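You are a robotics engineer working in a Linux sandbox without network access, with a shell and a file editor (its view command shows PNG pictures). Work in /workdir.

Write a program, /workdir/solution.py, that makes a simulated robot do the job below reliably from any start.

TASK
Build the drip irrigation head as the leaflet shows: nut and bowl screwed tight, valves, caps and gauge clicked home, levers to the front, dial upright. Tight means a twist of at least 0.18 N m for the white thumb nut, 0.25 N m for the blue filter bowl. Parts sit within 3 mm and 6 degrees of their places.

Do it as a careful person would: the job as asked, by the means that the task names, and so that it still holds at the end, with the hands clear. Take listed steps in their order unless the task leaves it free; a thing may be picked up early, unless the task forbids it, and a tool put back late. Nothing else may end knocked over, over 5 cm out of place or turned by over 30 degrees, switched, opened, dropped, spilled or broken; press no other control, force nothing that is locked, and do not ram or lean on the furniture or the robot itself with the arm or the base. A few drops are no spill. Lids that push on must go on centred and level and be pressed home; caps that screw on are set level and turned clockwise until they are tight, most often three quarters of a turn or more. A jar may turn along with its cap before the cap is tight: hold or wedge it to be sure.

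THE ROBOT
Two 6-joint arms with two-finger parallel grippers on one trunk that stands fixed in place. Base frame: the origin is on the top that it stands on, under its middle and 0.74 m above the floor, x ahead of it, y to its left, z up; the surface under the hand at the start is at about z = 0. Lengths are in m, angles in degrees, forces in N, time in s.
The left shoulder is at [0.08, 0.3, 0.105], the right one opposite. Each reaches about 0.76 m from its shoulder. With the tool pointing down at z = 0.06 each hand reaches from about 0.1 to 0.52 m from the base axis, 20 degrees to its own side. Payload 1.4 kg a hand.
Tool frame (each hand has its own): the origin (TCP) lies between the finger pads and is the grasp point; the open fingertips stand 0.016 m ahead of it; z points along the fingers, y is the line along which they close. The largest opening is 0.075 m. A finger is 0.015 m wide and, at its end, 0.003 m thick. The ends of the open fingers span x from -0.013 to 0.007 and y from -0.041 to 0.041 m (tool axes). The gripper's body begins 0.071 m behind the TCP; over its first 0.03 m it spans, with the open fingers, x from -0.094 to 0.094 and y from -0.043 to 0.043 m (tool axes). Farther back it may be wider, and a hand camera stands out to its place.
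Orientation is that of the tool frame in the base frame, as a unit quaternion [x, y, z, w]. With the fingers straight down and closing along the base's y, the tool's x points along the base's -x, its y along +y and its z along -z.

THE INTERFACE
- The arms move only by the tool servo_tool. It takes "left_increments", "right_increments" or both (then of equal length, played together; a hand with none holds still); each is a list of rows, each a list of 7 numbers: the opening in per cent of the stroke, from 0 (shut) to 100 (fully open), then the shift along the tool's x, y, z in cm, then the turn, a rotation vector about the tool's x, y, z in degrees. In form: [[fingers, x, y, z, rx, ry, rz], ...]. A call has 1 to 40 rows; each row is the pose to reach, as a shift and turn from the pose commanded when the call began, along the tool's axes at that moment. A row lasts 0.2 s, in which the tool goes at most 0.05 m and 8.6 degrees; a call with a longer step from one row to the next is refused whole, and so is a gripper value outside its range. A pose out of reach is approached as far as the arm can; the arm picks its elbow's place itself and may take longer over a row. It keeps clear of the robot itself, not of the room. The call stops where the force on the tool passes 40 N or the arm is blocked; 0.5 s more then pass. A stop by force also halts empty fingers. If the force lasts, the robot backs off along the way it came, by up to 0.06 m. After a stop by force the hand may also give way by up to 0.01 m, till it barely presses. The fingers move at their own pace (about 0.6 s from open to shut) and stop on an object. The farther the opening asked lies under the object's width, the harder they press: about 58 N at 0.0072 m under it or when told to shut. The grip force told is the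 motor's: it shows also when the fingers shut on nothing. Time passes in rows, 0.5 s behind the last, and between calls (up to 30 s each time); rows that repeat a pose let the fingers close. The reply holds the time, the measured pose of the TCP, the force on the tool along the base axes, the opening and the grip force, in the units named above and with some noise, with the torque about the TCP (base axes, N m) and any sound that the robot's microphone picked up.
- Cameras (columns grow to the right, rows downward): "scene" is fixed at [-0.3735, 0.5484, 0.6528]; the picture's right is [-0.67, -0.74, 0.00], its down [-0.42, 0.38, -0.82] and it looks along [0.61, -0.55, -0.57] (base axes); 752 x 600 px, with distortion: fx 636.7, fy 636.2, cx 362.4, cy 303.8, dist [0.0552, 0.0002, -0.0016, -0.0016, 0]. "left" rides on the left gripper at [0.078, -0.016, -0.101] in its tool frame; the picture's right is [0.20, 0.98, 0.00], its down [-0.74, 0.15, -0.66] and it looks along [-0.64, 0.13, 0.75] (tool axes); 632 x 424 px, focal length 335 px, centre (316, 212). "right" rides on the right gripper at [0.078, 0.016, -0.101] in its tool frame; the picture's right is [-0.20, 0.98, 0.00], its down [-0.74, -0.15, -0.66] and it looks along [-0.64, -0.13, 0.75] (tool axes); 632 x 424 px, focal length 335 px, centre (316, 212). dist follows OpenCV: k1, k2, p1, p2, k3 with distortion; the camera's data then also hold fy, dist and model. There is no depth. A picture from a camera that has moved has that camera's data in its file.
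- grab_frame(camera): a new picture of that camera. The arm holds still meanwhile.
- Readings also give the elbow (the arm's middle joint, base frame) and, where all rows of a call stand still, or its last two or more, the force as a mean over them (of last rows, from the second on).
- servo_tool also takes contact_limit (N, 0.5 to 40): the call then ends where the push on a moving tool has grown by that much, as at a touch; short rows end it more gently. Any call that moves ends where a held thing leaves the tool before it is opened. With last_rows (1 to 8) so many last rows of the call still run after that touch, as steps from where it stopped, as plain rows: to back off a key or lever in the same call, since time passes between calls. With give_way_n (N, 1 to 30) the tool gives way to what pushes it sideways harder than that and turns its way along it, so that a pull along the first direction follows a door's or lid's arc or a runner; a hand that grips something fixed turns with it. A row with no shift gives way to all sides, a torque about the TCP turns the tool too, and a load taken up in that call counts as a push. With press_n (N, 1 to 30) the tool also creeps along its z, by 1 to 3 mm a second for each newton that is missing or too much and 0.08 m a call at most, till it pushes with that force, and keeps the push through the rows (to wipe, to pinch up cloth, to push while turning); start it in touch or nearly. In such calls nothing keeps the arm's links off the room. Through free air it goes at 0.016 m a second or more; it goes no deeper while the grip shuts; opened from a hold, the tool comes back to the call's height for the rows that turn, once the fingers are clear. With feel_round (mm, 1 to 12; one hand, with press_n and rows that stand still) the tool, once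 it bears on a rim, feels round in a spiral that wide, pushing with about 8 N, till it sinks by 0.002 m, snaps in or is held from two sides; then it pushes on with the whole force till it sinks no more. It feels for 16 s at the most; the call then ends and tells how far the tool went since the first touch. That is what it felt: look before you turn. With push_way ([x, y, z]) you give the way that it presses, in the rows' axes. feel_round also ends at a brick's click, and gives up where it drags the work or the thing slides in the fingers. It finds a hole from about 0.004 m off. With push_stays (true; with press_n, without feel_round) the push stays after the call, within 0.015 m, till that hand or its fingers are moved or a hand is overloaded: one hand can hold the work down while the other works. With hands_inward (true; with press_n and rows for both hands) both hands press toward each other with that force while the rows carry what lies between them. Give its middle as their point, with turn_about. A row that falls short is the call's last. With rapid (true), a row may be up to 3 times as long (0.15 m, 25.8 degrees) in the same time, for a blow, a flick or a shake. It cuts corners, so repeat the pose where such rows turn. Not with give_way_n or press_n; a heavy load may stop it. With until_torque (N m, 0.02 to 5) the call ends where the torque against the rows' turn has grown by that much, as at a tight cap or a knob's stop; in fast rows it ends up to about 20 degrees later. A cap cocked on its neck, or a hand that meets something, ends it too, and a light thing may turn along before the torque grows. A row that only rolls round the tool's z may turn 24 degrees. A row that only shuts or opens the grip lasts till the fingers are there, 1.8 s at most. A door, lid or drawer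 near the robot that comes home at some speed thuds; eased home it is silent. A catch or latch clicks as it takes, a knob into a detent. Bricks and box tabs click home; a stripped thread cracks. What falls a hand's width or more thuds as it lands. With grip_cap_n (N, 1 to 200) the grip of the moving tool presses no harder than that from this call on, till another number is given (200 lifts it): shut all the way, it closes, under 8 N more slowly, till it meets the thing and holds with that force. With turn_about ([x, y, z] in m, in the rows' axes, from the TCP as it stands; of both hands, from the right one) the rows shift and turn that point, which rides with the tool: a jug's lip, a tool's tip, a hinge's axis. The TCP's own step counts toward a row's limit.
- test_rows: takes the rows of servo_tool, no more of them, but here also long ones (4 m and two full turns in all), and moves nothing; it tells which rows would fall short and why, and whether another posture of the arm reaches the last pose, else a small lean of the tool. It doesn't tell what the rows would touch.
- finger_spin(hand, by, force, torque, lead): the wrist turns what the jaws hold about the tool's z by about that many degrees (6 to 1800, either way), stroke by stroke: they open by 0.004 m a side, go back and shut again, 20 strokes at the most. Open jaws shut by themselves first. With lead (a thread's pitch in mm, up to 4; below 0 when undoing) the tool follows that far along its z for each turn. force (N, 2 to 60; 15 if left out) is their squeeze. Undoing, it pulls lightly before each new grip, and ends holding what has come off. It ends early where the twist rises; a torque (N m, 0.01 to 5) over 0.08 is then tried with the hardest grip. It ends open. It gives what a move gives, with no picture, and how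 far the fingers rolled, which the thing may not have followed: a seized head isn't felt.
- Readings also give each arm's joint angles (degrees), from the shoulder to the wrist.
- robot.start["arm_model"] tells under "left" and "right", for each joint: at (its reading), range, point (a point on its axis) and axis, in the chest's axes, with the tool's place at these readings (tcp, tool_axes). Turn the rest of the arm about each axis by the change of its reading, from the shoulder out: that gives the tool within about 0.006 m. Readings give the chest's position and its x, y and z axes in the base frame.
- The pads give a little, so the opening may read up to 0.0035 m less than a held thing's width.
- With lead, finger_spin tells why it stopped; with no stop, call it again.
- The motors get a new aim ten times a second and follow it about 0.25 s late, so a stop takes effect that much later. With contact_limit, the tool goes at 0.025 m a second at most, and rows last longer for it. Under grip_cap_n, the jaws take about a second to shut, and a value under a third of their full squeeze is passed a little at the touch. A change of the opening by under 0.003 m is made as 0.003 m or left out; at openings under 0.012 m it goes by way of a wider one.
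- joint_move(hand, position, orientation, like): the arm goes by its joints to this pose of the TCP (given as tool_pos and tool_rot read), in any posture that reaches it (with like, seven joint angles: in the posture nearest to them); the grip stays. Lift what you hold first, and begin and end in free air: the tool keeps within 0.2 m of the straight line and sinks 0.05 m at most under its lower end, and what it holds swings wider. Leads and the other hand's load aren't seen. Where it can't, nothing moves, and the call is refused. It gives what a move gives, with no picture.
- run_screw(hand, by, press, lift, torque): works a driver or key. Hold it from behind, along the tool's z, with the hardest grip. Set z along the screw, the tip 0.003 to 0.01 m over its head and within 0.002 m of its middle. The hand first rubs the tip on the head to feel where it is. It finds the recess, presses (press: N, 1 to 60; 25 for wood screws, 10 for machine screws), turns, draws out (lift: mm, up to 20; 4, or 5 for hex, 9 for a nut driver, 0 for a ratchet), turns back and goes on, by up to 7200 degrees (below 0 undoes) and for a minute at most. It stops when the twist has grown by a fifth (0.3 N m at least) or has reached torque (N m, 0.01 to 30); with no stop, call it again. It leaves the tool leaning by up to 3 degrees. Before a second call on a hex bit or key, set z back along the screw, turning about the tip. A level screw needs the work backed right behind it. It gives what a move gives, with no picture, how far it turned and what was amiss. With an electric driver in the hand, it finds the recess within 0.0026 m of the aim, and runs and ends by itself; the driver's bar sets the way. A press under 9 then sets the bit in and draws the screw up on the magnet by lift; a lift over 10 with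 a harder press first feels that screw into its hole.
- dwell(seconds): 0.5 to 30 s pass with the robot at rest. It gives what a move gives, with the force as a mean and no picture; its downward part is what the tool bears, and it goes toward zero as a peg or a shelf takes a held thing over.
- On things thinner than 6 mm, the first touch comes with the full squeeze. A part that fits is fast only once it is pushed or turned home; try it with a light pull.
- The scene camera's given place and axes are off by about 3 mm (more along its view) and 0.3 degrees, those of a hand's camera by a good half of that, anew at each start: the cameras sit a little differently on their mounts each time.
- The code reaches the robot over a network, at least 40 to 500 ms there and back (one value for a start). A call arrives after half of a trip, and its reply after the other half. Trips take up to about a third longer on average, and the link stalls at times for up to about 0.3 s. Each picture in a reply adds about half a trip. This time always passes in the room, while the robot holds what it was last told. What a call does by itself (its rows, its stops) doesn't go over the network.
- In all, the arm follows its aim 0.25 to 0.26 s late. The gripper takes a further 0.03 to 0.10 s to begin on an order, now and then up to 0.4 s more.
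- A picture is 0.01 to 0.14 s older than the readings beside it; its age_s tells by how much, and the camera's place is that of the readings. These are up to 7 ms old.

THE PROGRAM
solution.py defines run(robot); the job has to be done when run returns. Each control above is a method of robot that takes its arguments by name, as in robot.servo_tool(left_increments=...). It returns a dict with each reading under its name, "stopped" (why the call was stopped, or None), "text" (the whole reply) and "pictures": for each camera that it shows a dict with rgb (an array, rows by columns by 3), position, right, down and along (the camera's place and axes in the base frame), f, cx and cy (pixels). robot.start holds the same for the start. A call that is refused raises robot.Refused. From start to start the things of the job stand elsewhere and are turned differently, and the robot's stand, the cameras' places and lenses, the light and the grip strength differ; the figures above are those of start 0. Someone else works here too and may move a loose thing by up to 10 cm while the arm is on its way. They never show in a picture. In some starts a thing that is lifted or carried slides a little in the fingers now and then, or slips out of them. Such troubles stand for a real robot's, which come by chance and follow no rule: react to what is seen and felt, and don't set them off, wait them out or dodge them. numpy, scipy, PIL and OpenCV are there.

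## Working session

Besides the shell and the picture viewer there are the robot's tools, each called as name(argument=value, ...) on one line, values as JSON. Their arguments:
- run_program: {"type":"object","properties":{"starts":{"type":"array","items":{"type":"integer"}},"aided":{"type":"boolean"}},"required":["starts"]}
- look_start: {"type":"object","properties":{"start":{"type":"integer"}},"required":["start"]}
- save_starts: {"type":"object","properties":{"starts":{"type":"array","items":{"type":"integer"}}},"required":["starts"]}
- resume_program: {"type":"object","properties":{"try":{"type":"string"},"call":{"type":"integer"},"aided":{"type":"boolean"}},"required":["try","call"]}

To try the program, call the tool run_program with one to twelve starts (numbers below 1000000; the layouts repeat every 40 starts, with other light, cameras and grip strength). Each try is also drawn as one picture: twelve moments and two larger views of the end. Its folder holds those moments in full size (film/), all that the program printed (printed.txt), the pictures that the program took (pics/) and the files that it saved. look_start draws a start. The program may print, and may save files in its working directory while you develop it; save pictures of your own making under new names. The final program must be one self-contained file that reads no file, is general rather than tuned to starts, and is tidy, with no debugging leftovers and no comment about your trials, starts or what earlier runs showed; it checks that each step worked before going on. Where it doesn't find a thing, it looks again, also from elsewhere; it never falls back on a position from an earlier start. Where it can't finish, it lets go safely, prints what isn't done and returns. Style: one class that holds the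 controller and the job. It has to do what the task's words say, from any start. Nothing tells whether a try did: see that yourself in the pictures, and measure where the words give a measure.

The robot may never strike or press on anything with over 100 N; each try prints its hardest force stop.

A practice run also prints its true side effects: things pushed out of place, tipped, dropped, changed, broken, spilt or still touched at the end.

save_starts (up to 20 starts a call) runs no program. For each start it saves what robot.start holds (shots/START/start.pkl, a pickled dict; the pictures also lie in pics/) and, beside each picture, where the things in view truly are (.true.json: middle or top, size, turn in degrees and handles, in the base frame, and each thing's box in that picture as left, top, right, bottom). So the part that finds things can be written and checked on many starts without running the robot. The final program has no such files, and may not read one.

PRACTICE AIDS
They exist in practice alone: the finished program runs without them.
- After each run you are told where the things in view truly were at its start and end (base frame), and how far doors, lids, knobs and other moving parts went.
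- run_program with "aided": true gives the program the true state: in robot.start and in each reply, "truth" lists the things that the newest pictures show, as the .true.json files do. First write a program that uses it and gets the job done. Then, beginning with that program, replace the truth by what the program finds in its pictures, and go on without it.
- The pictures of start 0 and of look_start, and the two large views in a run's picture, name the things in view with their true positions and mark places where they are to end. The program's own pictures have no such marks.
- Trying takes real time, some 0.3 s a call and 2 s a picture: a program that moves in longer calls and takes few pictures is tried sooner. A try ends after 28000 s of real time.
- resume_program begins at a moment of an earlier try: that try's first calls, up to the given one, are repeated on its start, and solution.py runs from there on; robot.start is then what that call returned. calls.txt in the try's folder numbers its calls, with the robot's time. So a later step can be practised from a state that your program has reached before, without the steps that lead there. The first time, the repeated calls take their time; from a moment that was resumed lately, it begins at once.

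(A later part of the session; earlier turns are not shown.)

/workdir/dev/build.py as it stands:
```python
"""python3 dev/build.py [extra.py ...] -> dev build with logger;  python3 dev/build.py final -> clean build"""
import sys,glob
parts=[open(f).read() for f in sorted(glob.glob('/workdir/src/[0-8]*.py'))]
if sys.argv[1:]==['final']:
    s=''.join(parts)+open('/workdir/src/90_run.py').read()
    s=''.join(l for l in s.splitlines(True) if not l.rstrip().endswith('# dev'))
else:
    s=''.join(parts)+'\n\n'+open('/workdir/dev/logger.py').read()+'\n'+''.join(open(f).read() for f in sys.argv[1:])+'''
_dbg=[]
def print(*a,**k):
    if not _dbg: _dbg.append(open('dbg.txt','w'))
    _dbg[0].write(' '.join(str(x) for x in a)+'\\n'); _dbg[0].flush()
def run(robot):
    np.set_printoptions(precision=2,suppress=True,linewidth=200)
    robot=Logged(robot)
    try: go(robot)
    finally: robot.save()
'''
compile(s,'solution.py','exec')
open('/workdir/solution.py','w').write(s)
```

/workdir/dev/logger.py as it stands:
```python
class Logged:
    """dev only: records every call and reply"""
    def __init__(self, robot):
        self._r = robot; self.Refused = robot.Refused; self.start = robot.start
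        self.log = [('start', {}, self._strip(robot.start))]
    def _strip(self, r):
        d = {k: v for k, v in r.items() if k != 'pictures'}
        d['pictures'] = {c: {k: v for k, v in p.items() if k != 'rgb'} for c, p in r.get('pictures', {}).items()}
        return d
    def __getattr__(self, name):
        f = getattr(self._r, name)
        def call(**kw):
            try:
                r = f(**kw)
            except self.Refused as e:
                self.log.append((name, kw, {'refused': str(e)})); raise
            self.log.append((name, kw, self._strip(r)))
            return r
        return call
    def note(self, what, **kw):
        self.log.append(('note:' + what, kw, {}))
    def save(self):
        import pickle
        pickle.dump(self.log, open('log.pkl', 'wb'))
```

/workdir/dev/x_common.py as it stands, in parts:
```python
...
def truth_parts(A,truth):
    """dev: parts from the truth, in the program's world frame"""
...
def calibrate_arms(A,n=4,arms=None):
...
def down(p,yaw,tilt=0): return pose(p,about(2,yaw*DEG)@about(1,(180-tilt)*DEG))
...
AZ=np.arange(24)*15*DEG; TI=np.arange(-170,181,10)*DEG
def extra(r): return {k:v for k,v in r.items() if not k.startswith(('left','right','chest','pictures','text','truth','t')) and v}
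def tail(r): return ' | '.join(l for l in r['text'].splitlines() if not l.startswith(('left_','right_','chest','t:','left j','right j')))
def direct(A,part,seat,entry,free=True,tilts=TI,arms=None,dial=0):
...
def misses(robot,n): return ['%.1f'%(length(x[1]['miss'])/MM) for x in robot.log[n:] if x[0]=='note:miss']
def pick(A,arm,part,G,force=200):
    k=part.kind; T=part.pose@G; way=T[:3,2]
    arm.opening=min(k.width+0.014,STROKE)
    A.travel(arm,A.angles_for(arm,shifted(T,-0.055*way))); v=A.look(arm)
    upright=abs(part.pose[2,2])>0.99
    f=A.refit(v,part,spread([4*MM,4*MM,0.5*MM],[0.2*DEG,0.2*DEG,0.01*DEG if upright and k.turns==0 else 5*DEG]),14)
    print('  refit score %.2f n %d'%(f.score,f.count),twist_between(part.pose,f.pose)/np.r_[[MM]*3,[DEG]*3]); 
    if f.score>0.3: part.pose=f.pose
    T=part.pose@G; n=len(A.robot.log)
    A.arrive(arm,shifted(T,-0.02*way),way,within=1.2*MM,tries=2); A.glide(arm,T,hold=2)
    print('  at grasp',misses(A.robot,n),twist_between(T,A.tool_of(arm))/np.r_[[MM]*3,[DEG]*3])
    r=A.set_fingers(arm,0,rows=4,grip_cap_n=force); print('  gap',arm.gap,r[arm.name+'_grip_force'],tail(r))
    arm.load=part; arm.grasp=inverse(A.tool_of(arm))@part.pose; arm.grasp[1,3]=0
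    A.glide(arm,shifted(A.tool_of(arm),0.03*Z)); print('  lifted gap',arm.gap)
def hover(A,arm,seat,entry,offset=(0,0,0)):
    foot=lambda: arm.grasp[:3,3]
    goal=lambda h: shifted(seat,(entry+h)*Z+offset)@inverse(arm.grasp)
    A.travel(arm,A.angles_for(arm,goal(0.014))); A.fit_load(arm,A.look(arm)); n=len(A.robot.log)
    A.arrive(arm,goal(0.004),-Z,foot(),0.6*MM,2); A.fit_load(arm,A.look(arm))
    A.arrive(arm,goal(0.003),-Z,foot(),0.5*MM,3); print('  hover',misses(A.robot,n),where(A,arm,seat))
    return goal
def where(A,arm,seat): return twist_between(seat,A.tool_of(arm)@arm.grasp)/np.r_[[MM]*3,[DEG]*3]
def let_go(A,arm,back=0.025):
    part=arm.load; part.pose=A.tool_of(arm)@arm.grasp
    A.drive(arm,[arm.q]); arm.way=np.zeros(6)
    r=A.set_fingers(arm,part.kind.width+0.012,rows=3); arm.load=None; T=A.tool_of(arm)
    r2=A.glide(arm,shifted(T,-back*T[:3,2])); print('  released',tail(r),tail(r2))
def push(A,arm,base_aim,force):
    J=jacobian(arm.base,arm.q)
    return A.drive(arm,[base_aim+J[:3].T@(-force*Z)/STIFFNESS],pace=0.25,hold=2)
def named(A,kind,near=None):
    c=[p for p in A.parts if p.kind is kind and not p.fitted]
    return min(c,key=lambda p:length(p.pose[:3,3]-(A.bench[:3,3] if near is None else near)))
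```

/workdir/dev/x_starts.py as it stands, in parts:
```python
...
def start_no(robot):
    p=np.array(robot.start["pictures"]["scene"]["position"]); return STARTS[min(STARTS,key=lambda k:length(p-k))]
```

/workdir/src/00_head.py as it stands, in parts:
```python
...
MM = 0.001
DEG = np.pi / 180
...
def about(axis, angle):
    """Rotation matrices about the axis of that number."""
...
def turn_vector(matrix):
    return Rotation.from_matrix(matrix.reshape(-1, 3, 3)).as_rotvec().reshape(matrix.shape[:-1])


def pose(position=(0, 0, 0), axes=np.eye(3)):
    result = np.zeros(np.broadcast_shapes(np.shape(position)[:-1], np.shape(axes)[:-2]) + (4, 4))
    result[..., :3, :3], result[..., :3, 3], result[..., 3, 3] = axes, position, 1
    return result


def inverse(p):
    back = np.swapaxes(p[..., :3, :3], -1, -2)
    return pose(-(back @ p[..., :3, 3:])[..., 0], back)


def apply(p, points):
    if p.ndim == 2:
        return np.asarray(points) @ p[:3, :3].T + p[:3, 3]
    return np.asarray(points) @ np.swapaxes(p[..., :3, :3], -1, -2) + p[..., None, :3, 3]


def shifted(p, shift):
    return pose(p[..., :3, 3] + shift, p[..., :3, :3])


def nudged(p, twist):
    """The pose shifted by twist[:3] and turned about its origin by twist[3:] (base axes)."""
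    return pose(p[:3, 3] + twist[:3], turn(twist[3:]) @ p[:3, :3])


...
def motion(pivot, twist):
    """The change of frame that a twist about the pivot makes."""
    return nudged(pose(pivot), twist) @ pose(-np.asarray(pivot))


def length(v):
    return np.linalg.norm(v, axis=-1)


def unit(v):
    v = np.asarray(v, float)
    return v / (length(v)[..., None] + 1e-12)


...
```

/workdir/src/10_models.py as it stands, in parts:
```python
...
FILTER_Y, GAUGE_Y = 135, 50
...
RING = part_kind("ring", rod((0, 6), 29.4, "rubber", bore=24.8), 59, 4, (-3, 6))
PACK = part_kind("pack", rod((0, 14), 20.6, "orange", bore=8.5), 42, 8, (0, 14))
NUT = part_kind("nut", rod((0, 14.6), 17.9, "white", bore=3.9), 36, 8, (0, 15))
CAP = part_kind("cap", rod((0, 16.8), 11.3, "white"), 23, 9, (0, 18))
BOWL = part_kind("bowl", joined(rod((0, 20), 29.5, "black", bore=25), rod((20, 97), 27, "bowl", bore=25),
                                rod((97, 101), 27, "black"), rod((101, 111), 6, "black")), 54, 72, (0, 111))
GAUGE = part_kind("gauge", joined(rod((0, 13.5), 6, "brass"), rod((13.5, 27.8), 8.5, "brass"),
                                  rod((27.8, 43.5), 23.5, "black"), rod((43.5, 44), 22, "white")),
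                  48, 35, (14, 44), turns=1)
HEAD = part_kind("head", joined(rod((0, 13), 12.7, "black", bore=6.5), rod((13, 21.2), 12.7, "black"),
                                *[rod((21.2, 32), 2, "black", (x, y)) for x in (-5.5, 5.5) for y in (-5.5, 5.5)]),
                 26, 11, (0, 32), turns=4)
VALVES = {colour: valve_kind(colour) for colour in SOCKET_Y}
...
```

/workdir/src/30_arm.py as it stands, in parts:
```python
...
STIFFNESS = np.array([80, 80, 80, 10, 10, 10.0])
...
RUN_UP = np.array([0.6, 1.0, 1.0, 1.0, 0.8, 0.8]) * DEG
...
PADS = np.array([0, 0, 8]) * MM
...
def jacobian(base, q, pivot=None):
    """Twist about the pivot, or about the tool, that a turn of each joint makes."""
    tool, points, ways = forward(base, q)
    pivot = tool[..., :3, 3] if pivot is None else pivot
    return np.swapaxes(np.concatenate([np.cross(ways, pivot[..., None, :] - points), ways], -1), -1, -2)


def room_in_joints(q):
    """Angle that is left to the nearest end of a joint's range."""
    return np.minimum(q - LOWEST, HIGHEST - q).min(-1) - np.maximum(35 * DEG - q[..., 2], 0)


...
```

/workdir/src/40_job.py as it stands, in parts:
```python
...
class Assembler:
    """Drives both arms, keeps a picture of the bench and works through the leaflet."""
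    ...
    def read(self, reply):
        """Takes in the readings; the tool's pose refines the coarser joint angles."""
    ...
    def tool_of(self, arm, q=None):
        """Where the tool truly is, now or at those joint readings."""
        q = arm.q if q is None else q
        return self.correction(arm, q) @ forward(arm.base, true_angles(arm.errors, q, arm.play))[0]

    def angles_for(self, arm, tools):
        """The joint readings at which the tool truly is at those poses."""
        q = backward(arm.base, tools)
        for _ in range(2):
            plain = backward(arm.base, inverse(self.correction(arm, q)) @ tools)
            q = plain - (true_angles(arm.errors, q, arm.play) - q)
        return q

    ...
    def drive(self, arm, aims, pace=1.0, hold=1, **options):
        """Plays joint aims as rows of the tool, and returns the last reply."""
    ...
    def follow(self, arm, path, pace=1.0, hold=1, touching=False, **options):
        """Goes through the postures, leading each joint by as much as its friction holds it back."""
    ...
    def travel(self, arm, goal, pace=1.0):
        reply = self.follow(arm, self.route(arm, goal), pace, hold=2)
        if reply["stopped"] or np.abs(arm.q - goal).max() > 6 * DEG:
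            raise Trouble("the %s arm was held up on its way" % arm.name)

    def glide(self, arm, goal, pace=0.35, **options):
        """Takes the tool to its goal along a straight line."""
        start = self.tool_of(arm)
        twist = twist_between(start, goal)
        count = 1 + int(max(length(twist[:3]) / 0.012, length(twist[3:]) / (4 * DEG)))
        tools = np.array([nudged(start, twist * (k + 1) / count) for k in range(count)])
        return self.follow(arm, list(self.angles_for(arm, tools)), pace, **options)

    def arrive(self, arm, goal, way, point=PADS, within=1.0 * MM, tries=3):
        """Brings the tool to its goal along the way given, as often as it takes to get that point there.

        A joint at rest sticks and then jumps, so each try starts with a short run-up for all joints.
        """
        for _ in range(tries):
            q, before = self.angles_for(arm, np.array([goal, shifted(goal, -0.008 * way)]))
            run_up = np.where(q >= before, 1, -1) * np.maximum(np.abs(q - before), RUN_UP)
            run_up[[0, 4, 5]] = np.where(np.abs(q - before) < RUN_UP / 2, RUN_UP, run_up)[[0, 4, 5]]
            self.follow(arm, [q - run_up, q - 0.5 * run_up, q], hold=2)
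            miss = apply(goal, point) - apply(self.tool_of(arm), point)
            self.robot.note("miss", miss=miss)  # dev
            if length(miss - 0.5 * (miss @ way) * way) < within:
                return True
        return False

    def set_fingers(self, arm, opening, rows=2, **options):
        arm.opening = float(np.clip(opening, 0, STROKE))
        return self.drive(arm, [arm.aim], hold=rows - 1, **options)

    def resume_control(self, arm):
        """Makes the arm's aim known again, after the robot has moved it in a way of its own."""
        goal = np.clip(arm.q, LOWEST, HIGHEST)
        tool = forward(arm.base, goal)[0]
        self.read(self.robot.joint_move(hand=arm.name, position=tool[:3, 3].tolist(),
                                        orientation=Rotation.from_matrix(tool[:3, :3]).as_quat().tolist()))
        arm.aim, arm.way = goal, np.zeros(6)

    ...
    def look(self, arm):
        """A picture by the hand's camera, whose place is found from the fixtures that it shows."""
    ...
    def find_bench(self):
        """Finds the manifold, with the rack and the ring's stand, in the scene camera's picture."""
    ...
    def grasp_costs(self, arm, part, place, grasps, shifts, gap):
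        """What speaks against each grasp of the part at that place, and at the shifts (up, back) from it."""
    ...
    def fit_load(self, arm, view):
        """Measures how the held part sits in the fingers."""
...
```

```bash
cd /workdir
python3 - <<'E'
s=open('src/40_job.py').read()
a=s.index("    def arrive(self"); b=s.index("    def set_fingers")
s=s[:a]+'''    def arrive(self, arm, goal, way, point=PADS, within=0.8 * MM):
        """Brings the tool to its goal along the way given, and then trims the place of that point.

        A joint at rest sticks and then jumps, so all joints take a short run-up. Only the first joint and
        the wrist run smoothly enough for the trimming.
        """
        q, before = self.angles_for(arm, np.array([goal, shifted(goal, -0.008 * way)]))
        run_up = np.where(q >= before, 1, -1) * np.maximum(np.abs(q - before), RUN_UP)
        run_up[[0, 4, 5]] = np.where(np.abs(q - before) < RUN_UP / 2, RUN_UP, run_up)[[0, 4, 5]]
        self.follow(arm, [q - run_up, q - 0.5 * run_up, q], hold=2)
        self.trim(arm, goal, way, point, within)

    def trim(self, arm, goal, way, point, within):
        across = np.eye(3) - np.outer(way, way)
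        for _ in range(4):
            place = apply(self.tool_of(arm), point)
            miss = across @ (apply(goal, point) - place)
            self.robot.note("miss", miss=miss)  # dev
            if length(miss) < within:
                return
            step = np.zeros(6)
            step[[0, 3]] = np.linalg.lstsq(across @ jacobian(arm.base, arm.q, place)[:3, [0, 3]], miss, rcond=None)[0]
            step = np.clip(step, -1.2 * DEG, 1.2 * DEG)
            turned = (np.abs(step) > 0.06 * DEG) & (np.sign(step) != arm.way)
            arm.way = np.where(turned, np.sign(step), arm.way)
            lead = np.where(turned, 0.8 * np.where(step > 0, arm.lags[1], arm.lags[0]), arm.aim - arm.q)
            self.drive(arm, [arm.q + step + lead], hold=2)
        self.robot.note("miss", miss=across @ (apply(goal, point) - apply(self.tool_of(arm), point)))  # dev

    def leaning(self, arm, tool, point):
        """Joint readings that bring the point where that pose has it, with the tool leaning if it has to."""
        pivot = apply(tool, point)
        axis = np.cross(unit((pivot - arm.base) * [1, 1, 0]), Z)
        q = self.angles_for(arm, np.array([motion(pivot, np.r_[0, 0, 0, lean * DEG * axis]) @ tool
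                                           for lean in range(0, 40, 2)]))
        return q[np.argmax(np.minimum(room_in_joints(q), 1.5 * DEG))]

'''+s[b:]
open('src/40_job.py','w').write(s)
s=open('dev/x_common.py').read()
s=s.replace("within=1.2*MM,tries=2","within=1.0*MM").replace("foot(),0.6*MM,2)","foot(),0.6*MM)").replace("A.arrive(arm,goal(0.003),-Z,foot(),0.5*MM,3)","A.trim(arm,goal(0.003),-Z,foot(),0.4*MM)")
s=s.replace("def tail(r)","def tr(A,w,z=0): print('TRUTH',[(t['centre'],t['yaw'],t['tilt'],t['foot_top_z']) for t in A.truth if w in t['name'] and t['centre'][2]>z])\ndef tru(r,w,z=0): return [(t['centre'],t['yaw'],t['tilt'],t['foot_top_z']) for t in r.get('truth',[]) if w in t['name'] and t['centre'][2]>z]\ndef tail(r)")
open('dev/x_common.py','w').write(s)
E
cat > dev/e9.py <<'E'
TIP=np.array([0,0,0.0133])
def ring_test(A,robot):
    arms=A.arms[:1]; calibrate_arms(A,arms=arms); arm=arms[0]
    part=named(A,RING); home=part.pose; at=lambda z: A.bench@pose([0,FILTER_Y*MM,z]); seat=at(0.049)
    show=lambda w,r: print(w,where(A,arm,seat),'gap',arm.gap,arm.force,tru(r,'ring'),tail(r))
    G=np.array([pose([0,0,0.004],about(2,a)@about(1,np.pi))@pose(-TIP+[0,s*0.026,0]) for s in (-1,1) for a in AZ])
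    c1=A.grasp_costs(arm,part,shifted(home,0.003*Z),G,((0,0),(0,0.05)),0.02).reshape(2,24)
    c2=A.grasp_costs(arm,part,at(0.14),G,((0,0),),0.005).reshape(2,24)
    c3=A.grasp_costs(arm,part,at(0.08),G,((0,0),),0.005).reshape(2,24); print(c2.min(1),c3.min(1))
    if not np.isfinite(c2.min()): c2=np.array([[-room_in_joints(q) for q in A.angles_for(arm,at(0.1)@G)]]).reshape(2,24)
    s=np.argmin(c1.min(1)+c2.min(1)); G1=G[24*s+c1[s].argmin()]; G2=G[24*s+c2[s].argmin()]
    T=home@G1; arm.opening=0.022; n=len(robot.log)
    A.travel(arm,A.angles_for(arm,shifted(T,0.05*Z))); A.look(arm); A.arrive(arm,shifted(T,0.008*Z),-Z); A.look(arm); print(misses(robot,n))
    A.glide(arm,shifted(T,-0.002*Z),hold=2,touching=True)
    A.set_fingers(arm,0,rows=4,grip_cap_n=200)
    arm.load=part; arm.grasp=inverse(G1)
    A.glide(arm,shifted(T,0.03*Z),hold=2); A.fit_load(arm,A.look(arm)); print('gap',arm.gap)
    if arm.gap<0.002: return
    seat=seat@G2@inverse(G1); d=-(seat@G1)[:3,0]
    goal=lambda z,e=0,t=0: nudged(seat,np.r_[(z-0.049)*Z+e*d,t*DEG*np.cross(Z,d)])@inverse(arm.grasp)
    foot=lambda: arm.grasp[:3,3]
    A.travel(arm,A.leaning(arm,goal(0.158),foot())); A.fit_load(arm,A.look(arm))
    show('above',A.follow(arm,[A.leaning(arm,goal(z,0.003,8),foot()) for z in (0.14,0.12,0.10,0.088)],0.35,hold=2)); A.fit_load(arm,A.look(arm)); n=len(robot.log)
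    A.arrive(arm,goal(0.079,0.003,8),-Z,foot(),0.5*MM); A.fit_load(arm,A.look(arm));  A.trim(arm,goal(0.079,0.003,8),-Z,foot(),0.5*MM); print(misses(robot,n),where(A,arm,seat))
    for a in ((0.068,0.003,8),(0.066,-0.003,7),(0.064,-0.004,0),(0.064,0,0)): show(a,A.glide(arm,goal(*a),hold=2,touching=True))
    A.fit_load(arm,A.look(arm)); print(where(A,arm,seat))
    A.drive(arm,[arm.q]); arm.way=np.zeros(6)
    show('open',A.set_fingers(arm,0.013,rows=3))
    show('away',A.glide(arm,shifted(A.tool_of(arm),0.04*Z),hold=2)); arm.load=None; A.look(arm)
def lower(A,arm,goal,seat,hs,w):
    for h in hs:
        r=A.glide(arm,goal(h),hold=2,touching=True); print('  down',h,where(A,arm,seat),arm.force,tru(r,w,0.04),tail(r))
def strokes(A,arm,seat,w,width,n,force,start,span=100,step=20):
    """own strokes about the seat's axis; the hand holds the part on entry"""
    for k in range(n):
        T0=A.tool_of(arm); c=seat[:3,3]
        done=0
        while done<span:
            done+=step
            r=A.follow(arm,[A.angles_for(arm,shifted(motion(c,np.r_[0,0,0,0,0,-a*DEG])@T0,-0.004*Z)) for a in np.arange(done-step+5,done+1,5)],0.5,hold=2,touching=True)
            got=-turn_vector(A.tool_of(arm)[:3,:3]@T0[:3,:3].T)[2]/DEG
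            lagt=np.linalg.solve(jacobian(arm.base,arm.q,c).T,(arm.aim-arm.q)*STIFFNESS)
            print('  turn',k,done,'got %.1f'%got,'z %.1f'%((A.tool_of(arm)[2,3])/MM),'Tz',r[arm.name+'_wrist_torque'][2],'lagT %.2f'%lagt[5],arm.force,'gap',arm.gap,tru(r,w,0.04),tail(r))
            if done-got>2.5 and step>2: step=2
            if done-got>start or r['stopped'] or 'crack' in r['text']: return
        A.drive(arm,[arm.q]); arm.way=np.zeros(6); A.set_fingers(arm,width+0.014,rows=3)
        T1=A.tool_of(arm); back=pose(np.r_[T0[:2,3],T1[2,3]],T0[:3,:3])
        A.glide(arm,back,0.8,hold=2); A.set_fingers(arm,0,rows=4,grip_cap_n=force)
def first_azimuth(A,arm,seat,z,tilt=0,j6=-50):
    T=np.array([down(apply(seat,[0,0,z]),a,tilt)@pose(-PADS) for a in range(0,360,5)]); q=A.angles_for(arm,T)
    return T[np.argmin(np.abs(q[:,5]-j6*DEG))]
def screw_test(A,robot,own):
    arms=A.arms[:1]; calibrate_arms(A,arms=arms); arm=arms[0]
    at=lambda z: A.bench@pose([0,FILTER_Y*MM,z])
    for k in range(4):
        z=0.071+0.014*k
        if not [p for p in A.parts if p.kind is PACK and not p.fitted]: break
        part=named(A,PACK); arm,G,seat=direct(A,part,at(z),0.14-z,arms=arms); pick(A,arm,part,G,20)
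        goal=hover(A,arm,seat,0.14-z); lower(A,arm,goal,seat,[h for h in (-0.016,) if h>z-0.14]+[z-0.14],'pack'); let_go(A,arm,max(0.02,0.15-z)); part.fitted=True; part.pose=seat
    part=named(A,NUT); arm,G,seat=direct(A,part,at(0.127),0.013,tilts=np.array([0.]),arms=arms)
    G0=seat@G; seat=first_azimuth(A,arm,seat,NUT.grip)@inverse(G)
    pick(A,arm,part,G,30)
    goal=hover(A,arm,seat,0.013); lower(A,arm,goal,seat,(-0.003,-0.008,-0.013),'nut'); A.fit_load(arm,A.look(arm)); print(where(A,arm,seat))
    if own: strokes(A,arm,seat,'nut',0.036,10,40,14)
    else:
        for k in range(3):
            r=A.read(robot.finger_spin(hand=arm.name,by=720,force=15,torque=0.3,lead=2)); print('SPIN',r['t'],where(A,arm,seat),arm.q/DEG,arm.gap,tru(r,'nut'),tail(r))
            if r['stopped']: break
        A.resume_control(arm)
    arm.load=None; A.set_fingers(arm,0.05,rows=3); A.glide(arm,shifted(A.tool_of(arm),0.012*Z)); A.look(arm); tr(A,'nut')
def bowl_test(A,robot,own):
    arms=A.arms[:1]; calibrate_arms(A,arms=arms); arm=arms[0]
    at=lambda z: A.bench@pose([0,FILTER_Y*MM,z])
    part=named(A,BOWL); arm,G,seat=direct(A,part,at(0.058),0.145-0.058,arms=arms); pick(A,arm,part,G,200)
    goal=hover(A,arm,seat,0.145-0.058); lower(A,arm,goal,seat,(-0.03,-0.06),'bowl'); A.fit_load(arm,A.look(arm)); A.arrive(arm,goal(-0.07),-Z,arm.grasp[:3,3],0.4*MM); lower(A,arm,goal,seat,(-0.075,-0.08,-0.086),'bowl')
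    let_go(A,arm,0.06); A.look(arm); tr(A,'bowl'); part.pose=shifted(seat,0.01*Z)
    T=first_azimuth(A,arm,seat,0.075); arm.opening=0.072
    A.travel(arm,A.leaning(arm,shifted(T,0.055*Z),PADS)); A.follow(arm,[A.leaning(arm,shifted(T,z*Z),PADS) for z in (0.04,0.025,0.012)],0.35); A.look(arm); A.arrive(arm,T,-Z)
    if own: A.set_fingers(arm,0,rows=4,grip_cap_n=40); strokes(A,arm,seat,'bowl',0.054,10,40,14)
    else:
        for k in range(3):
            r=A.read(robot.finger_spin(hand=arm.name,by=720,force=20,torque=0.4,lead=3)); print('SPIN',r['t'],A.tool_of(arm)[:3,3]/MM,arm.q/DEG,arm.gap,tru(r,'bowl'),tail(r))
            if r['stopped']: break
        A.resume_control(arm)
    A.set_fingers(arm,0.072,rows=3); A.follow(arm,[A.leaning(arm,shifted(T,z*Z),PADS) for z in (0.012,0.025,0.04,0.06)],0.35); A.look(arm); tr(A,'bowl')
    t=[t for t in A.truth if 'bowl' in t['name']][0]; part.pose=at(t['foot_top_z'][0]-0.001); part.fitted=True; top=t['foot_top_z'][1]
    if [p for p in A.parts if p.kind is CAP]: push_test(A,named(A,CAP),at(top-0.011),0.01,arms,'cap')
def push_test(A,part,seat,entry,arms,w):
    arm,G,seat=direct(A,part,seat,entry,arms=arms); pick(A,arm,part,G)
    goal=hover(A,arm,seat,entry); lower(A,arm,goal,seat,(-0.004,-0.010),w); A.fit_load(arm,A.look(arm)); aim=arm.aim
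    for F in (5,10,15,20,25,30,35):
        r=push(A,arm,aim,F); print('  push',F,where(A,arm,seat),arm.force,tru(r,w,0.05),tail(r),extra(r))
        if r['stopped'] or 'heard' in r['text']: break
    let_go(A,arm); part.fitted=True; part.pose=seat; A.look(arm); tr(A,w,0.05)
def go(robot):
    A=Assembler(robot); A.find_bench(); truth_parts(A,robot.start['truth']); s=start_no(robot)
    if s in (0,3,5): ring_test(A,robot)
    if s in (13,2): screw_test(A,robot,s==2)
    if s in (9,7): bowl_test(A,robot,s==9)
    if s==1:
        arms=A.arms[1:]; calibrate_arms(A,arms=arms); at=lambda y,z: A.bench@pose([0,y*MM,z])
        push_test(A,named(A,GAUGE),at(GAUGE_Y,0.043),0.014,arms,'gauge')
        push_test(A,named(A,VALVES['green']),at(-176,0.043),0.014,arms,'green')
        push_test(A,named(A,HEAD),at(-176,0.098),0.013,arms,'head')
E
python3 dev/build.py dev/x_starts.py dev/x_common.py dev/e9.py
```

```text
(no output)
```

run_program(starts=[0,5,13,9,1], aided=true)

```text
start 0: the program ran to its end; ended at 60 s after 36 calls; force stops 0; side effects: none; picture: runs/018_start0/film.png
truly, at the start (base frame, m): red sealing ring middle [0.25, 0.32, 0.015], turned -90.0 degrees; orange filter pack middle [0.14, 0.098, 0.007], turned -112.0 degrees; orange filter pack middle [0.636, 0.175, 0.007], turned -106.0 degrees; orange filter pack middle [0.492, 0.23, 0.007], turned -60.0 degrees; white thumb nut middle [0.207, 0.432, 0.008], turned -69.0 degrees; blue filter bowl middle [0.459, 0.331, 0.029], turned -3.0 degrees; small white cap middle [0.422, 0.072, 0.009], turned 136.0 degrees; pressure gauge middle [0.4, -0.015, 0.03], turned -90.0 degrees; red valve middle [0.392, -0.225, 0.042], turned -90.0 degrees; black outlet head middle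 [0.16, -0.259, 0.016], turned -105.0 degrees; blue valve middle [0.392, -0.095, 0.042], turned -90.0 degrees; black outlet head middle [0.162, -0.18, 0.016], turned -120.0 degrees; yellow valve middle [0.392, -0.29, 0.042], turned -90.0 degrees; black outlet head middle [0.212, -0.243, 0.016], turned -97.0 degrees; green valve middle [0.392, -0.16, 0.042], turned -90.0 degrees; black outlet head middle [0.272, -0.29, 0.016], turned -127.0 degrees
truly, at the end (base frame, m): red sealing ring middle [0.27, 0.162, 0.067], turned -138.0 degrees; orange filter pack middle [0.14, 0.098, 0.007], turned -112.0 degrees; orange filter pack middle [0.636, 0.175, 0.007], turned -106.0 degrees; orange filter pack middle [0.492, 0.23, 0.007], turned -60.0 degrees; white thumb nut middle [0.207, 0.432, 0.008], turned -69.0 degrees; blue filter bowl middle [0.459, 0.331, 0.029], turned -3.0 degrees; small white cap middle [0.422, 0.072, 0.009], turned 136.0 degrees; pressure gauge middle [0.4, -0.015, 0.03], turned -90.0 degrees; red valve middle [0.392, -0.225, 0.042], turned -90.0 degrees; black outlet head middle [0.16, -0.259, 0.016], turned -105.0 degrees; blue valve middle [0.392, -0.095, 0.042], turned -90.0 degrees; black outlet head middle [0.162, -0.18, 0.016], turned -120.0 degrees; yellow valve middle [0.392, -0.29, 0.042], turned -90.0 degrees; black outlet head middle [0.212, -0.243, 0.016], turned -97.0 degrees; green valve middle [0.392, -0.16, 0.042], turned -90.0 degrees; black outlet head middle [0.272, -0.29, 0.016], turned -127.0 degrees

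start 5: the program ran to its end; ended at 64 s after 40 calls; force stops 0; side effects: none; picture: runs/018_start5/film.png
truly, at the start (base frame, m): red sealing ring middle [0.25, 0.27, 0.015], turned -90.0 degrees; orange filter pack middle [0.611, 0.083, 0.007], turned -34.0 degrees; orange filter pack middle [0.117, 0.055, 0.007], turned 167.0 degrees; orange filter pack middle [0.392, 0.099, 0.007], turned 151.0 degrees; orange filter pack middle [0.472, 0.388, 0.007], turned 21.0 degrees; white thumb nut middle [0.248, 0.448, 0.008], turned 145.0 degrees; blue filter bowl middle [0.407, 0.269, 0.029], turned 95.0 degrees; small white cap middle [0.357, 0.03, 0.009], turned -64.0 degrees; pressure gauge middle [0.4, -0.065, 0.03], turned -90.0 degrees; red valve middle [0.392, -0.275, 0.042], turned -90.0 degrees; blue valve middle [0.392, -0.145, 0.042], turned -90.0 degrees; black outlet head middle [0.245, -0.288, 0.013], turned -23.0 degrees; yellow valve middle [0.392, -0.34, 0.042], turned -90.0 degrees; black outlet head middle [0.299, -0.306, 0.016], turned -90.0 degrees; green valve middle [0.392, -0.21, 0.042], turned -90.0 degrees; black outlet head middle [0.342, -0.399, 0.013], turned -107.0 degrees
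truly, at the end (base frame, m): red sealing ring middle [0.269, 0.115, 0.053], turned -75.0 degrees; orange filter pack middle [0.117, 0.055, 0.007], turned 167.0 degrees; orange filter pack middle [0.392, 0.099, 0.007], turned 151.0 degrees; orange filter pack middle [0.472, 0.388, 0.007], turned 21.0 degrees; white thumb nut middle [0.248, 0.448, 0.008], turned 145.0 degrees; blue filter bowl middle [0.407, 0.269, 0.029], turned 95.0 degrees; small white cap middle [0.357, 0.03, 0.009], turned -64.0 degrees; pressure gauge middle [0.4, -0.065, 0.03], turned -90.0 degrees; red valve middle [0.392, -0.275, 0.042], turned -90.0 degrees; blue valve middle [0.392, -0.145, 0.042], turned -90.0 degrees; black outlet head middle [0.245, -0.288, 0.013], turned -23.0 degrees; yellow valve middle [0.392, -0.34, 0.042], turned -90.0 degrees; black outlet head middle [0.299, -0.306, 0.016], turned -90.0 degrees; green valve middle [0.392, -0.21, 0.042], turned -90.0 degrees; black outlet head middle [0.342, -0.399, 0.013], turned -107.0 degrees; drip manifold middle [0.27, -0.02, 0.07], turned -90.0 degrees

start 13: the program ran to its end; ended at 370 s after 126 calls; force stops 0; side effects: none; picture: runs/018_start13/film.png
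truly, at the start (base frame, m): red sealing ring middle [0.2, 0.47, 0.015], turned -90.0 degrees; orange filter pack middle [0.435, 0.453, 0.007], turned 19.0 degrees; orange filter pack middle [0.055, 0.438, 0.007], turned 135.0 degrees; orange filter pack middle [0.493, 0.305, 0.007], turned -81.0 degrees; orange filter pack middle [0.344, 0.599, 0.007], turned 124.0 degrees; white thumb nut middle [0.282, 0.474, 0.008], turned -85.0 degrees; blue filter bowl middle [0.347, 0.366, 0.056], turned -105.0 degrees; small white cap middle [0.323, 0.218, 0.009], turned 136.0 degrees; red valve middle [0.342, -0.075, 0.042], turned -90.0 degrees; black outlet head middle [0.142, -0.082, 0.016], turned -82.0 degrees; blue valve middle [0.342, 0.055, 0.042], turned -90.0 degrees; black outlet head middle [0.064, -0.063, 0.016], turned -126.0 degrees; yellow valve middle [0.342, -0.14, 0.042], turned -90.0 degrees; black outlet head middle [0.128, 0.008, 0.016], turned -80.0 degrees; green valve middle [0.342, -0.01, 0.042], turned -90.0 degrees; black outlet head middle [0.168, -0.16, 0.016], turned -55.0 degrees
truly, at the end (base frame, m): red sealing ring middle [0.2, 0.47, 0.015], turned -90.0 degrees; orange filter pack middle [0.22, 0.315, 0.107], turned 166.0 degrees; orange filter pack middle [0.22, 0.314, 0.093], turned 13.0 degrees; orange filter pack middle [0.22, 0.315, 0.079], turned -59.0 degrees; orange filter pack middle [0.22, 0.315, 0.121], turned -96.0 degrees; white thumb nut middle [0.22, 0.315, 0.141], turned 139.0 degrees; blue filter bowl middle [0.347, 0.366, 0.056], turned -105.0 degrees; small white cap middle [0.323, 0.218, 0.009], turned 136.0 degrees; red valve middle [0.342, -0.075, 0.042], turned -90.0 degrees; black outlet head middle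 [0.142, -0.082, 0.016], turned -82.0 degrees; black outlet head middle [0.064, -0.063, 0.016], turned -126.0 degrees; yellow valve middle [0.342, -0.14, 0.042], turned -90.0 degrees; black outlet head middle [0.128, 0.008, 0.016], turned -80.0 degrees; black outlet head middle [0.168, -0.16, 0.016], turned -55.0 degrees; drip manifold middle [0.22, 0.18, 0.07], turned -90.0 degrees; leaflet middle [0.55, 0.036, 0.133], turned -85.0 degrees

start 9: the program ran to its end; ended at 144 s after 84 calls; force stops 0; side effects: none; picture: runs/018_start9/film.png
truly, at the start (base frame, m): red sealing ring middle [0.25, 0.12, 0.015], turned -90.0 degrees; orange filter pack middle [0.354, 0.228, 0.007], turned -15.0 degrees; orange filter pack middle [0.183, -0.096, 0.007], turned 2.0 degrees; orange filter pack middle [0.51, 0.162, 0.007], turned -63.0 degrees; white thumb nut middle [0.352, 0.129, 0.008], turned 157.0 degrees; blue filter bowl middle [0.459, 0.024, 0.056], turned -71.0 degrees; small white cap middle [0.364, -0.014, 0.009], turned 111.0 degrees; pressure gauge middle [0.4, -0.215, 0.03], turned -90.0 degrees; red valve middle [0.392, -0.425, 0.042], turned -90.0 degrees; black outlet head middle [0.126, -0.442, 0.013], turned 31.0 degrees; blue valve middle [0.392, -0.295, 0.042], turned -90.0 degrees; black outlet head middle [0.205, -0.469, 0.016], turned -66.0 degrees; yellow valve middle [0.392, -0.49, 0.042], turned -90.0 degrees; black outlet head middle [0.188, -0.361, 0.016], turned -83.0 degrees; green valve middle [0.392, -0.36, 0.042], turned -90.0 degrees; black outlet head middle [0.26, -0.536, 0.016], turned -71.0 degrees
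truly, at the end (base frame, m): orange filter pack middle [0.183, -0.096, 0.007], turned 2.0 degrees; orange filter pack middle [0.51, 0.162, 0.007], turned -63.0 degrees; white thumb nut middle [0.352, 0.129, 0.008], turned 157.0 degrees; blue filter bowl middle [0.27, -0.035, 0.12], turned -164.0 degrees; small white cap middle [0.27, -0.035, 0.173], turned 120.0 degrees; pressure gauge middle [0.4, -0.215, 0.03], turned -90.0 degrees; red valve middle [0.392, -0.425, 0.042], turned -90.0 degrees; black outlet head middle [0.126, -0.442, 0.013], turned 31.0 degrees; blue valve middle [0.392, -0.295, 0.042], turned -90.0 degrees; black outlet head middle [0.205, -0.469, 0.016], turned -66.0 degrees; yellow valve middle [0.392, -0.49, 0.042], turned -90.0 degrees; black outlet head middle [0.188, -0.361, 0.016], turned -83.0 degrees; green valve middle [0.392, -0.36, 0.042], turned -90.0 degrees; black outlet head middle [0.26, -0.536, 0.016], turned -71.0 degrees; drip manifold middle [0.27, -0.17, 0.07], turned -90.0 degrees

start 1: the program ran to its end; ended at 161 s after 97 calls; force stops 0; side effects: none; picture: runs/018_start1/film.png
truly, at the start (base frame, m): red sealing ring middle [0.25, 0.32, 0.015], turned -90.0 degrees; orange filter pack middle [0.385, 0.188, 0.007], turned -25.0 degrees; orange filter pack middle [0.502, 0.094, 0.007], turned -14.0 degrees; orange filter pack middle [0.095, 0.136, 0.007], turned -50.0 degrees; orange filter pack middle [0.366, 0.356, 0.007], turned 76.0 degrees; white thumb nut middle [0.253, 0.481, 0.008], turned 150.0 degrees; blue filter bowl middle [0.489, 0.284, 0.029], turned 168.0 degrees; small white cap middle [0.345, 0.03, 0.009], turned -98.0 degrees; pressure gauge middle [0.4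, -0.015, 0.03], turned -90.0 degrees; red valve middle [0.392, -0.225, 0.042], turned -90.0 degrees; black outlet head middle [0.192, -0.127, 0.016], turned -78.0 degrees; blue valve middle [0.392, -0.095, 0.042], turned -90.0 degrees; black outlet head middle [0.265, -0.359, 0.013], turned -90.0 degrees; yellow valve middle [0.392, -0.29, 0.042], turned -90.0 degrees; black outlet head middle [0.241, -0.245, 0.016], turned -96.0 degrees; green valve middle [0.392, -0.16, 0.042], turned -90.0 degrees
truly, at the end (base frame, m): red sealing ring middle [0.25, 0.32, 0.015], turned -90.0 degrees; orange filter pack middle [0.385, 0.188, 0.007], turned -25.0 degrees; orange filter pack middle [0.502, 0.094, 0.007], turned -14.0 degrees; orange filter pack middle [0.095, 0.136, 0.007], turned -50.0 degrees; orange filter pack middle [0.366, 0.356, 0.007], turned 76.0 degrees; white thumb nut middle [0.253, 0.481, 0.008], turned 150.0 degrees; blue filter bowl middle [0.489, 0.284, 0.029], turned 168.0 degrees; small white cap middle [0.345, 0.03, 0.009], turned -98.0 degrees; pressure gauge middle [0.27, 0.08, 0.066], turned -97.0 degrees; red valve middle [0.392, -0.225, 0.042], turned -90.0 degrees; black outlet head middle [0.334, -0.144, 0.016], turned 178.0 degrees; blue valve middle [0.392, -0.095, 0.042], turned -90.0 degrees; black outlet head middle [0.265, -0.359, 0.013], turned -90.0 degrees; yellow valve middle [0.392, -0.29, 0.042], turned -90.0 degrees; black outlet head middle [0.241, -0.245, 0.016], turned -96.0 degrees; green valve middle [0.363, -0.095, 0.01], turned -179.0 degrees
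```

```bash
cd /workdir && for s in 0 5 1; do echo == $s; cat runs/018_start$s/dbg.txt | grep -v -E "look|errors" | cut -c1-230; done
```

```text
== 0
[0.3 0.3] [inf inf]
['0.7']
  load ring score 0.69 n 247 surprise 0.8 [-0.12 -0.68 -0.24 -0.62 -1.78  0.05]
gap 0.004
  load ring score 0.71 n 244 surprise 0.3 [-0.05  0.17 -0.25 -0.25  0.47 -0.06]
above [ 2.67  0.36 39.38 -0.35  7.8   0.15] gap 0.004 [ 0.8 -0.1  1.7] [([0.274, 0.164, 0.093], -135.0, 8, [0.084, 0.101])] 
  load ring score 0.74 n 211 surprise 0.5 [ 0.46  0.37 -0.51 -0.09 -0.18  0.18]
  load ring score 0.71 n 188 surprise 0.1 [ 0.09  0.18 -0.12  0.09  0.04  0.04]
['0.7', '0.8', '0.2', '0.4'] [ 3.38 -0.05 28.33  0.08  8.1  -0.71]
(0.068, 0.003, 8) [ 2.44 -0.3  19.15  0.03  8.47 -0.2 ] gap 0.004 [-0.7 -0.5  1.3] [([0.273, 0.165, 0.072], -135.0, 9, [0.063, 0.082])] 
(0.066, -0.003, 7) [ 0.25  0.81 17.82 -0.12  7.03  0.48] gap 0.004 [ 5.4 -0.5  3.3] [([0.27, 0.166, 0.071], -134.0, 8, [0.063, 0.08])] 
(0.064, -0.004, 0) [ 0.16  0.34 18.12 -0.51 -0.7   0.35] gap 0.004 [5.8 2.4 4.2] [([0.27, 0.166, 0.071], -135.0, 0, [0.068, 0.074])] 
(0.064, 0, 0) [-0.45  0.8  18.04 -0.34 -0.1  -0.35] gap 0.004 [-5.4  5.4  0.7] [([0.27, 0.166, 0.071], -135.0, 1, [0.068, 0.075])] 
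  load ring score 0.77 n 174 surprise 0.1 [-0.1   0.13  0.06 -0.37  0.26 -0.06]
[-0.03  1.05 18.72 -0.01  0.39 -0.31]
open [-0.27  2.27 19.54 -0.37  0.65 -0.77] gap 0.0126 [0.3 4.  0.1] [([0.27, 0.165, 0.071], -135.0, 1, [0.068, 0.075])] 
away [-1.04  1.09 57.09 -0.56  1.51 -0.65] gap 0.013 [ 1.  -0.8 -2. ] [([0.27, 0.162, 0.067], -138.0, 22, [0.049, 0.085])] 
== 5
[inf inf] [inf inf]
['1.8', '0.6']
  load ring score 0.69 n 244 surprise 0.6 [-0.34 -0.63  0.53 -0.65 -1.22 -0.05]
gap 0.0036
  load ring score 0.65 n 243 surprise 0.2 [ 0.01  0.   -0.13 -0.34  0.46 -0.03]
above [ 3.13  2.73 39.63 -5.64  5.45  0.18] gap 0.0036 [ 1.3 -0.2  1.9] [([0.273, 0.118, 0.092], -77.0, 8, [0.083, 0.101])] 
  load ring score 0.64 n 211 surprise 0.2 [ 0.03 -0.08  0.11  0.24  0.01  0.01]
  load ring score 0.62 n 198 surprise 1.2 [ 0.21  0.29 -1.   -1.56 -0.84  0.12]
['1.2', '2.3', '0.6', '0.6', '0.2', '0.7', '0.1'] [ 2.19  2.16 28.69 -3.94  6.1  -0.28]
(0.068, 0.003, 8) [ 0.11  1.86 19.63 -5.79  5.8  -0.25] gap 0.0036 [ 2.9 -1.1  0.9] [([0.271, 0.117, 0.072], -76.0, 10, [0.062, 0.082])] 
(0.066, -0.003, 7) [-0.98  0.89 19.77 -4.81  4.73  0.07] gap 0.0036 [4.2 0.6 4. ] [([0.27, 0.116, 0.072], -76.0, 8, [0.063, 0.081])] 
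(0.064, -0.004, 0) [-1.36 -0.43 19.8   0.18 -0.47 -0.19] gap 0.0036 [4.2 0.2 5. ] [([0.269, 0.115, 0.072], -77.0, 2, [0.068, 0.076])] 
(0.064, 0, 0) [-1.61 -0.58 19.8   0.02 -0.15 -0.22] gap 0.0036 [-0.4  0.3  7.4] [([0.269, 0.115, 0.072], -77.0, 2, [0.068, 0.076])] 
  load ring score 0.74 n 196 surprise 0.9 [-0.19 -0.27  0.33  1.66  1.13 -0.13]
[-0.73 -0.4  19.93 -2.18 -0.43  0.05]
open [-5.4   2.55 20.   -1.62  0.42 -0.09] gap 0.0133 [-0.6  1.1  1.1] [([0.269, 0.115, 0.053], -75.0, 0, [0.05, 0.056])] 
away [-7.16  4.28 58.04 -1.33  0.97 -0.05] gap 0.0137 [-0.1 -0.1 -1.8] [([0.269, 0.115, 0.053], -75.0, 0, [0.05, 0.056])] 
== 1
PLAN gauge cost 1.9 right az 45.0 tilt 10.0
  refit score 0.72 n 239 [-0.13  0.9  -0.17 -0.11  0.06  6.5 ]
  at grasp ['0.6'] [-0.36 -0.41 -2.84 -0.25 -0.03 -0.12]
  gap 0.0468 60.6 
  lifted gap 0.0468
  load gauge score 0.64 n 233 surprise 1.5 [-0.11 -0.08  1.28 -0.96  1.08  0.76]
  load gauge score 0.61 n 234 surprise 0.5 [-0.87  0.05  0.56 -0.14 -0.69  0.1 ]
  hover ['2.1', '1.8', '1.5', '1.5', '0.5', '1.2', '0.9', '0.5', '0.3'] [ 0.25 -0.12 12.24 -0.43 -0.58 -0.28]
  down -0.004 [ 1.44  0.92 11.06  0.41 -0.72  0.1 ] [3.2 6.5 2. ] [([0.27, 0.079, 0.077], -97.0, 1, [0.055, 0.1])] 
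  down -0.01 [ 1.17  0.86  1.05  0.26 -0.51 -0.19] [-0.7  0.3  0.6] [([0.27, 0.08, 0.068], -97.0, 1, [0.046, 0.091])] 
  load gauge score 0.62 n 229 surprise 0.1 [-0.15 -0.    0.21 -0.   -0.15  0.  ]
  push 5 [ 1.1   1.    0.38  0.29 -0.61 -0.12] [0.1 0.7 4.6] [([0.27, 0.08, 0.067], -97.0, 1, [0.045, 0.09])]  {}
  push 10 [ 0.73  1.02 -0.66  0.29 -0.54 -0.11] [ 1.   3.4 13.7] [([0.27, 0.08, 0.067], -97.0, 1, [0.045, 0.089])]  {}
  push 15 [ 0.39  0.78 -2.32  0.19 -0.41 -0.08] [ 1.  -0.1 14.7] [([0.27, 0.08, 0.066], -97.0, 1, [0.044, 0.089])] heard: snap {'heard': 'snap'}
  released  
TRUTH [([0.27, 0.08, 0.066], -97.0, 0, [0.044, 0.088])]
PLAN green valve cost 0.6 right az 45.0 tilt 0.0
  refit score 0.55 n 146 [-0.    0.25 -0.24 -0.06 -0.05 -0.64]
  at grasp ['8.0', '1.6', '0.3'] [-1.08 -1.83  0.77 -0.15  0.29  0.01]
  gap 0.022 60.2 
  lifted gap 0.022
  load green valve score 0.51 n 161 surprise 1.4 [-0.91 -0.92  1.74  0.43  0.3   0.56]
  load green valve score 0.50 n 159 surprise 0.3 [-0.07 -0.15  0.42  0.01  0.18  0.11]
  hover ['0.4', '1.0', '0.6', '0.3'] [-0.29 -0.1  16.92 -0.12  0.02 -0.03]
  down -0.004 [-1.64 -0.62 11.54 -0.19  0.27  0.04] [0.4 1.6 6. ] [([0.259, -0.147, 0.092], -89.0, 1, [0.058, 0.126])] 
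  down -0.01 [-1.67 -0.64 11.17 -0.19  0.28  0.03] [0.9 1.  9.2] [([0.259, -0.147, 0.092], -89.0, 1, [0.058, 0.126])] 
  load green valve score 0.49 n 153 surprise 0.3 [ 0.3   0.17 -0.05 -0.24  0.29  0.19]
  push 5 [-2.22 -0.31 11.41 -0.05  0.72  0.  ] [ 1.7  2.8 15.3] [([0.259, -0.147, 0.092], -89.0, 1, [0.058, 0.126])]  {}
  push 10 [-2.42 -0.29 10.71  0.05  0.73  0.21] [-0.3  0.5 19.2] [([0.259, -0.148, 0.092], -89.0, 1, [0.058, 0.126])]  {}
  push 15 [-2.6  -0.24 10.52  0.04  0.77  0.23] [ 0.9  1.8 24.1] [([0.259, -0.148, 0.092], -89.0, 1, [0.058, 0.126])]  {}
  push 20 [-4.08 -1.23  8.33 -0.23  1.14  0.24] [ 0.1  0.5 27. ] [([0.259, -0.148, 0.092], -89.0, 1, [0.058, 0.126])]  {}
  push 25 [-4.57 -1.19  6.59 -0.43  1.38  0.32] [ 1.2  1.  30.8] [([0.259, -0.148, 0.092], -89.0, 1, [0.058, 0.126])]  {}
  push 30 [-4.64 -1.19  5.94 -0.39  1.45  0.29] [ 0.9  1.2 35.2] [([0.259, -0.148, 0.092], -89.0, 1, [0.058, 0.126])]  {}
  push 35 [-4.67 -1.06  5.42 -0.4   1.49  0.3 ] [-0.1 -0.4 38.6] [([0.259, -0.148, 0.092], -89.0, 1, [0.058, 0.126])]  {}
  released  
TRUTH [([0.268, -0.138, 0.09], -68.0, 21, [0.05, 0.129])]
PLAN head cost 1.8 right az 75.0 tilt 0.0
  refit score 0.63 n 118 [-0.15  0.6  -0.13 -0.05  0.05  2.4 ]
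  at grasp ['1.6', '0.9'] [ 1.39  0.61  0.07 -0.2  -0.04 -0.26]
  gap 0.0245 60.4 
  lifted gap 0.0245
  load head score 0.47 n 125 surprise 1.5 [ 0.55 -0.06 -1.5  -0.15 -3.77  0.09]
  load head score 0.40 n 132 surprise 1.1 [-0.29 -0.21 -0.08  0.8  -2.98  0.39]
  hover ['2.0', '2.0', '0.5', '1.1', '0.8', '0.6', '0.4', '1.0'] [ 0.58  0.8  15.39  2.54 -1.9   0.79]
  down -0.004 [ 1.07  1.39 15.26  0.87 -0.96  0.21] [-1.7 -2.7  2.2] [([0.272, -0.143, 0.129], -92.0, 5, [0.111, 0.146])] 
  down -0.01 [ 3.67  2.54 13.56  0.92 -1.75  0.13] [ 1.6  2.1 11.7] [([0.274, -0.142, 0.128], -92.0, 5, [0.11, 0.145])] 
  load head score 0.42 n 128 surprise 2.3 [ 0.36 -0.17 -1.63  1.48 -3.97 -1.5 ]
  push 5 [ 4.92  2.85 14.53  4.61 -4.32  1.53] [ 1.9  3.2 16.6] [([0.275, -0.142, 0.127], -92.0, 5, [0.11, 0.144])]  {}
  push 10 [  3.01   5.39 -13.63   3.45  -1.68   1.39] [0.3 0.8 0.8] [([0.274, -0.138, 0.098], -92.0, 2, [0.081, 0.115])]  {}
  push 15 [  6.26  13.03 -19.15   5.17  -1.89   1.23] [-0.8  0.9  1.1] [([0.276, -0.131, 0.093], -92.0, 2, [0.076, 0.109])]  {}
  push 20 [  4.66  13.94 -27.2    4.97  -0.84   1.08] [ 0.1 -0.6  0.9] [([0.275, -0.129, 0.085], -92.0, 3, [0.068, 0.101])]  {}
  push 25 [  8.03  19.09 -35.96   5.77  -1.1    1.05] [-0.2  0.1  1.1] [([0.278, -0.125, 0.076], -92.0, 3, [0.059, 0.093])]  {}
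  push 30 [  7.31  19.79 -38.01   5.91  -0.94   1.07] [0.6 1.  7.3] [([0.278, -0.125, 0.074], -93.0, 3, [0.057, 0.091])]  {}
  push 35 [  7.58  19.79 -38.67   5.95  -0.86   1.  ] [-1.6 -0.7 11. ] [([0.278, -0.125, 0.074], -93.0, 3, [0.057, 0.091])]  {}
  released  
TRUTH []
```

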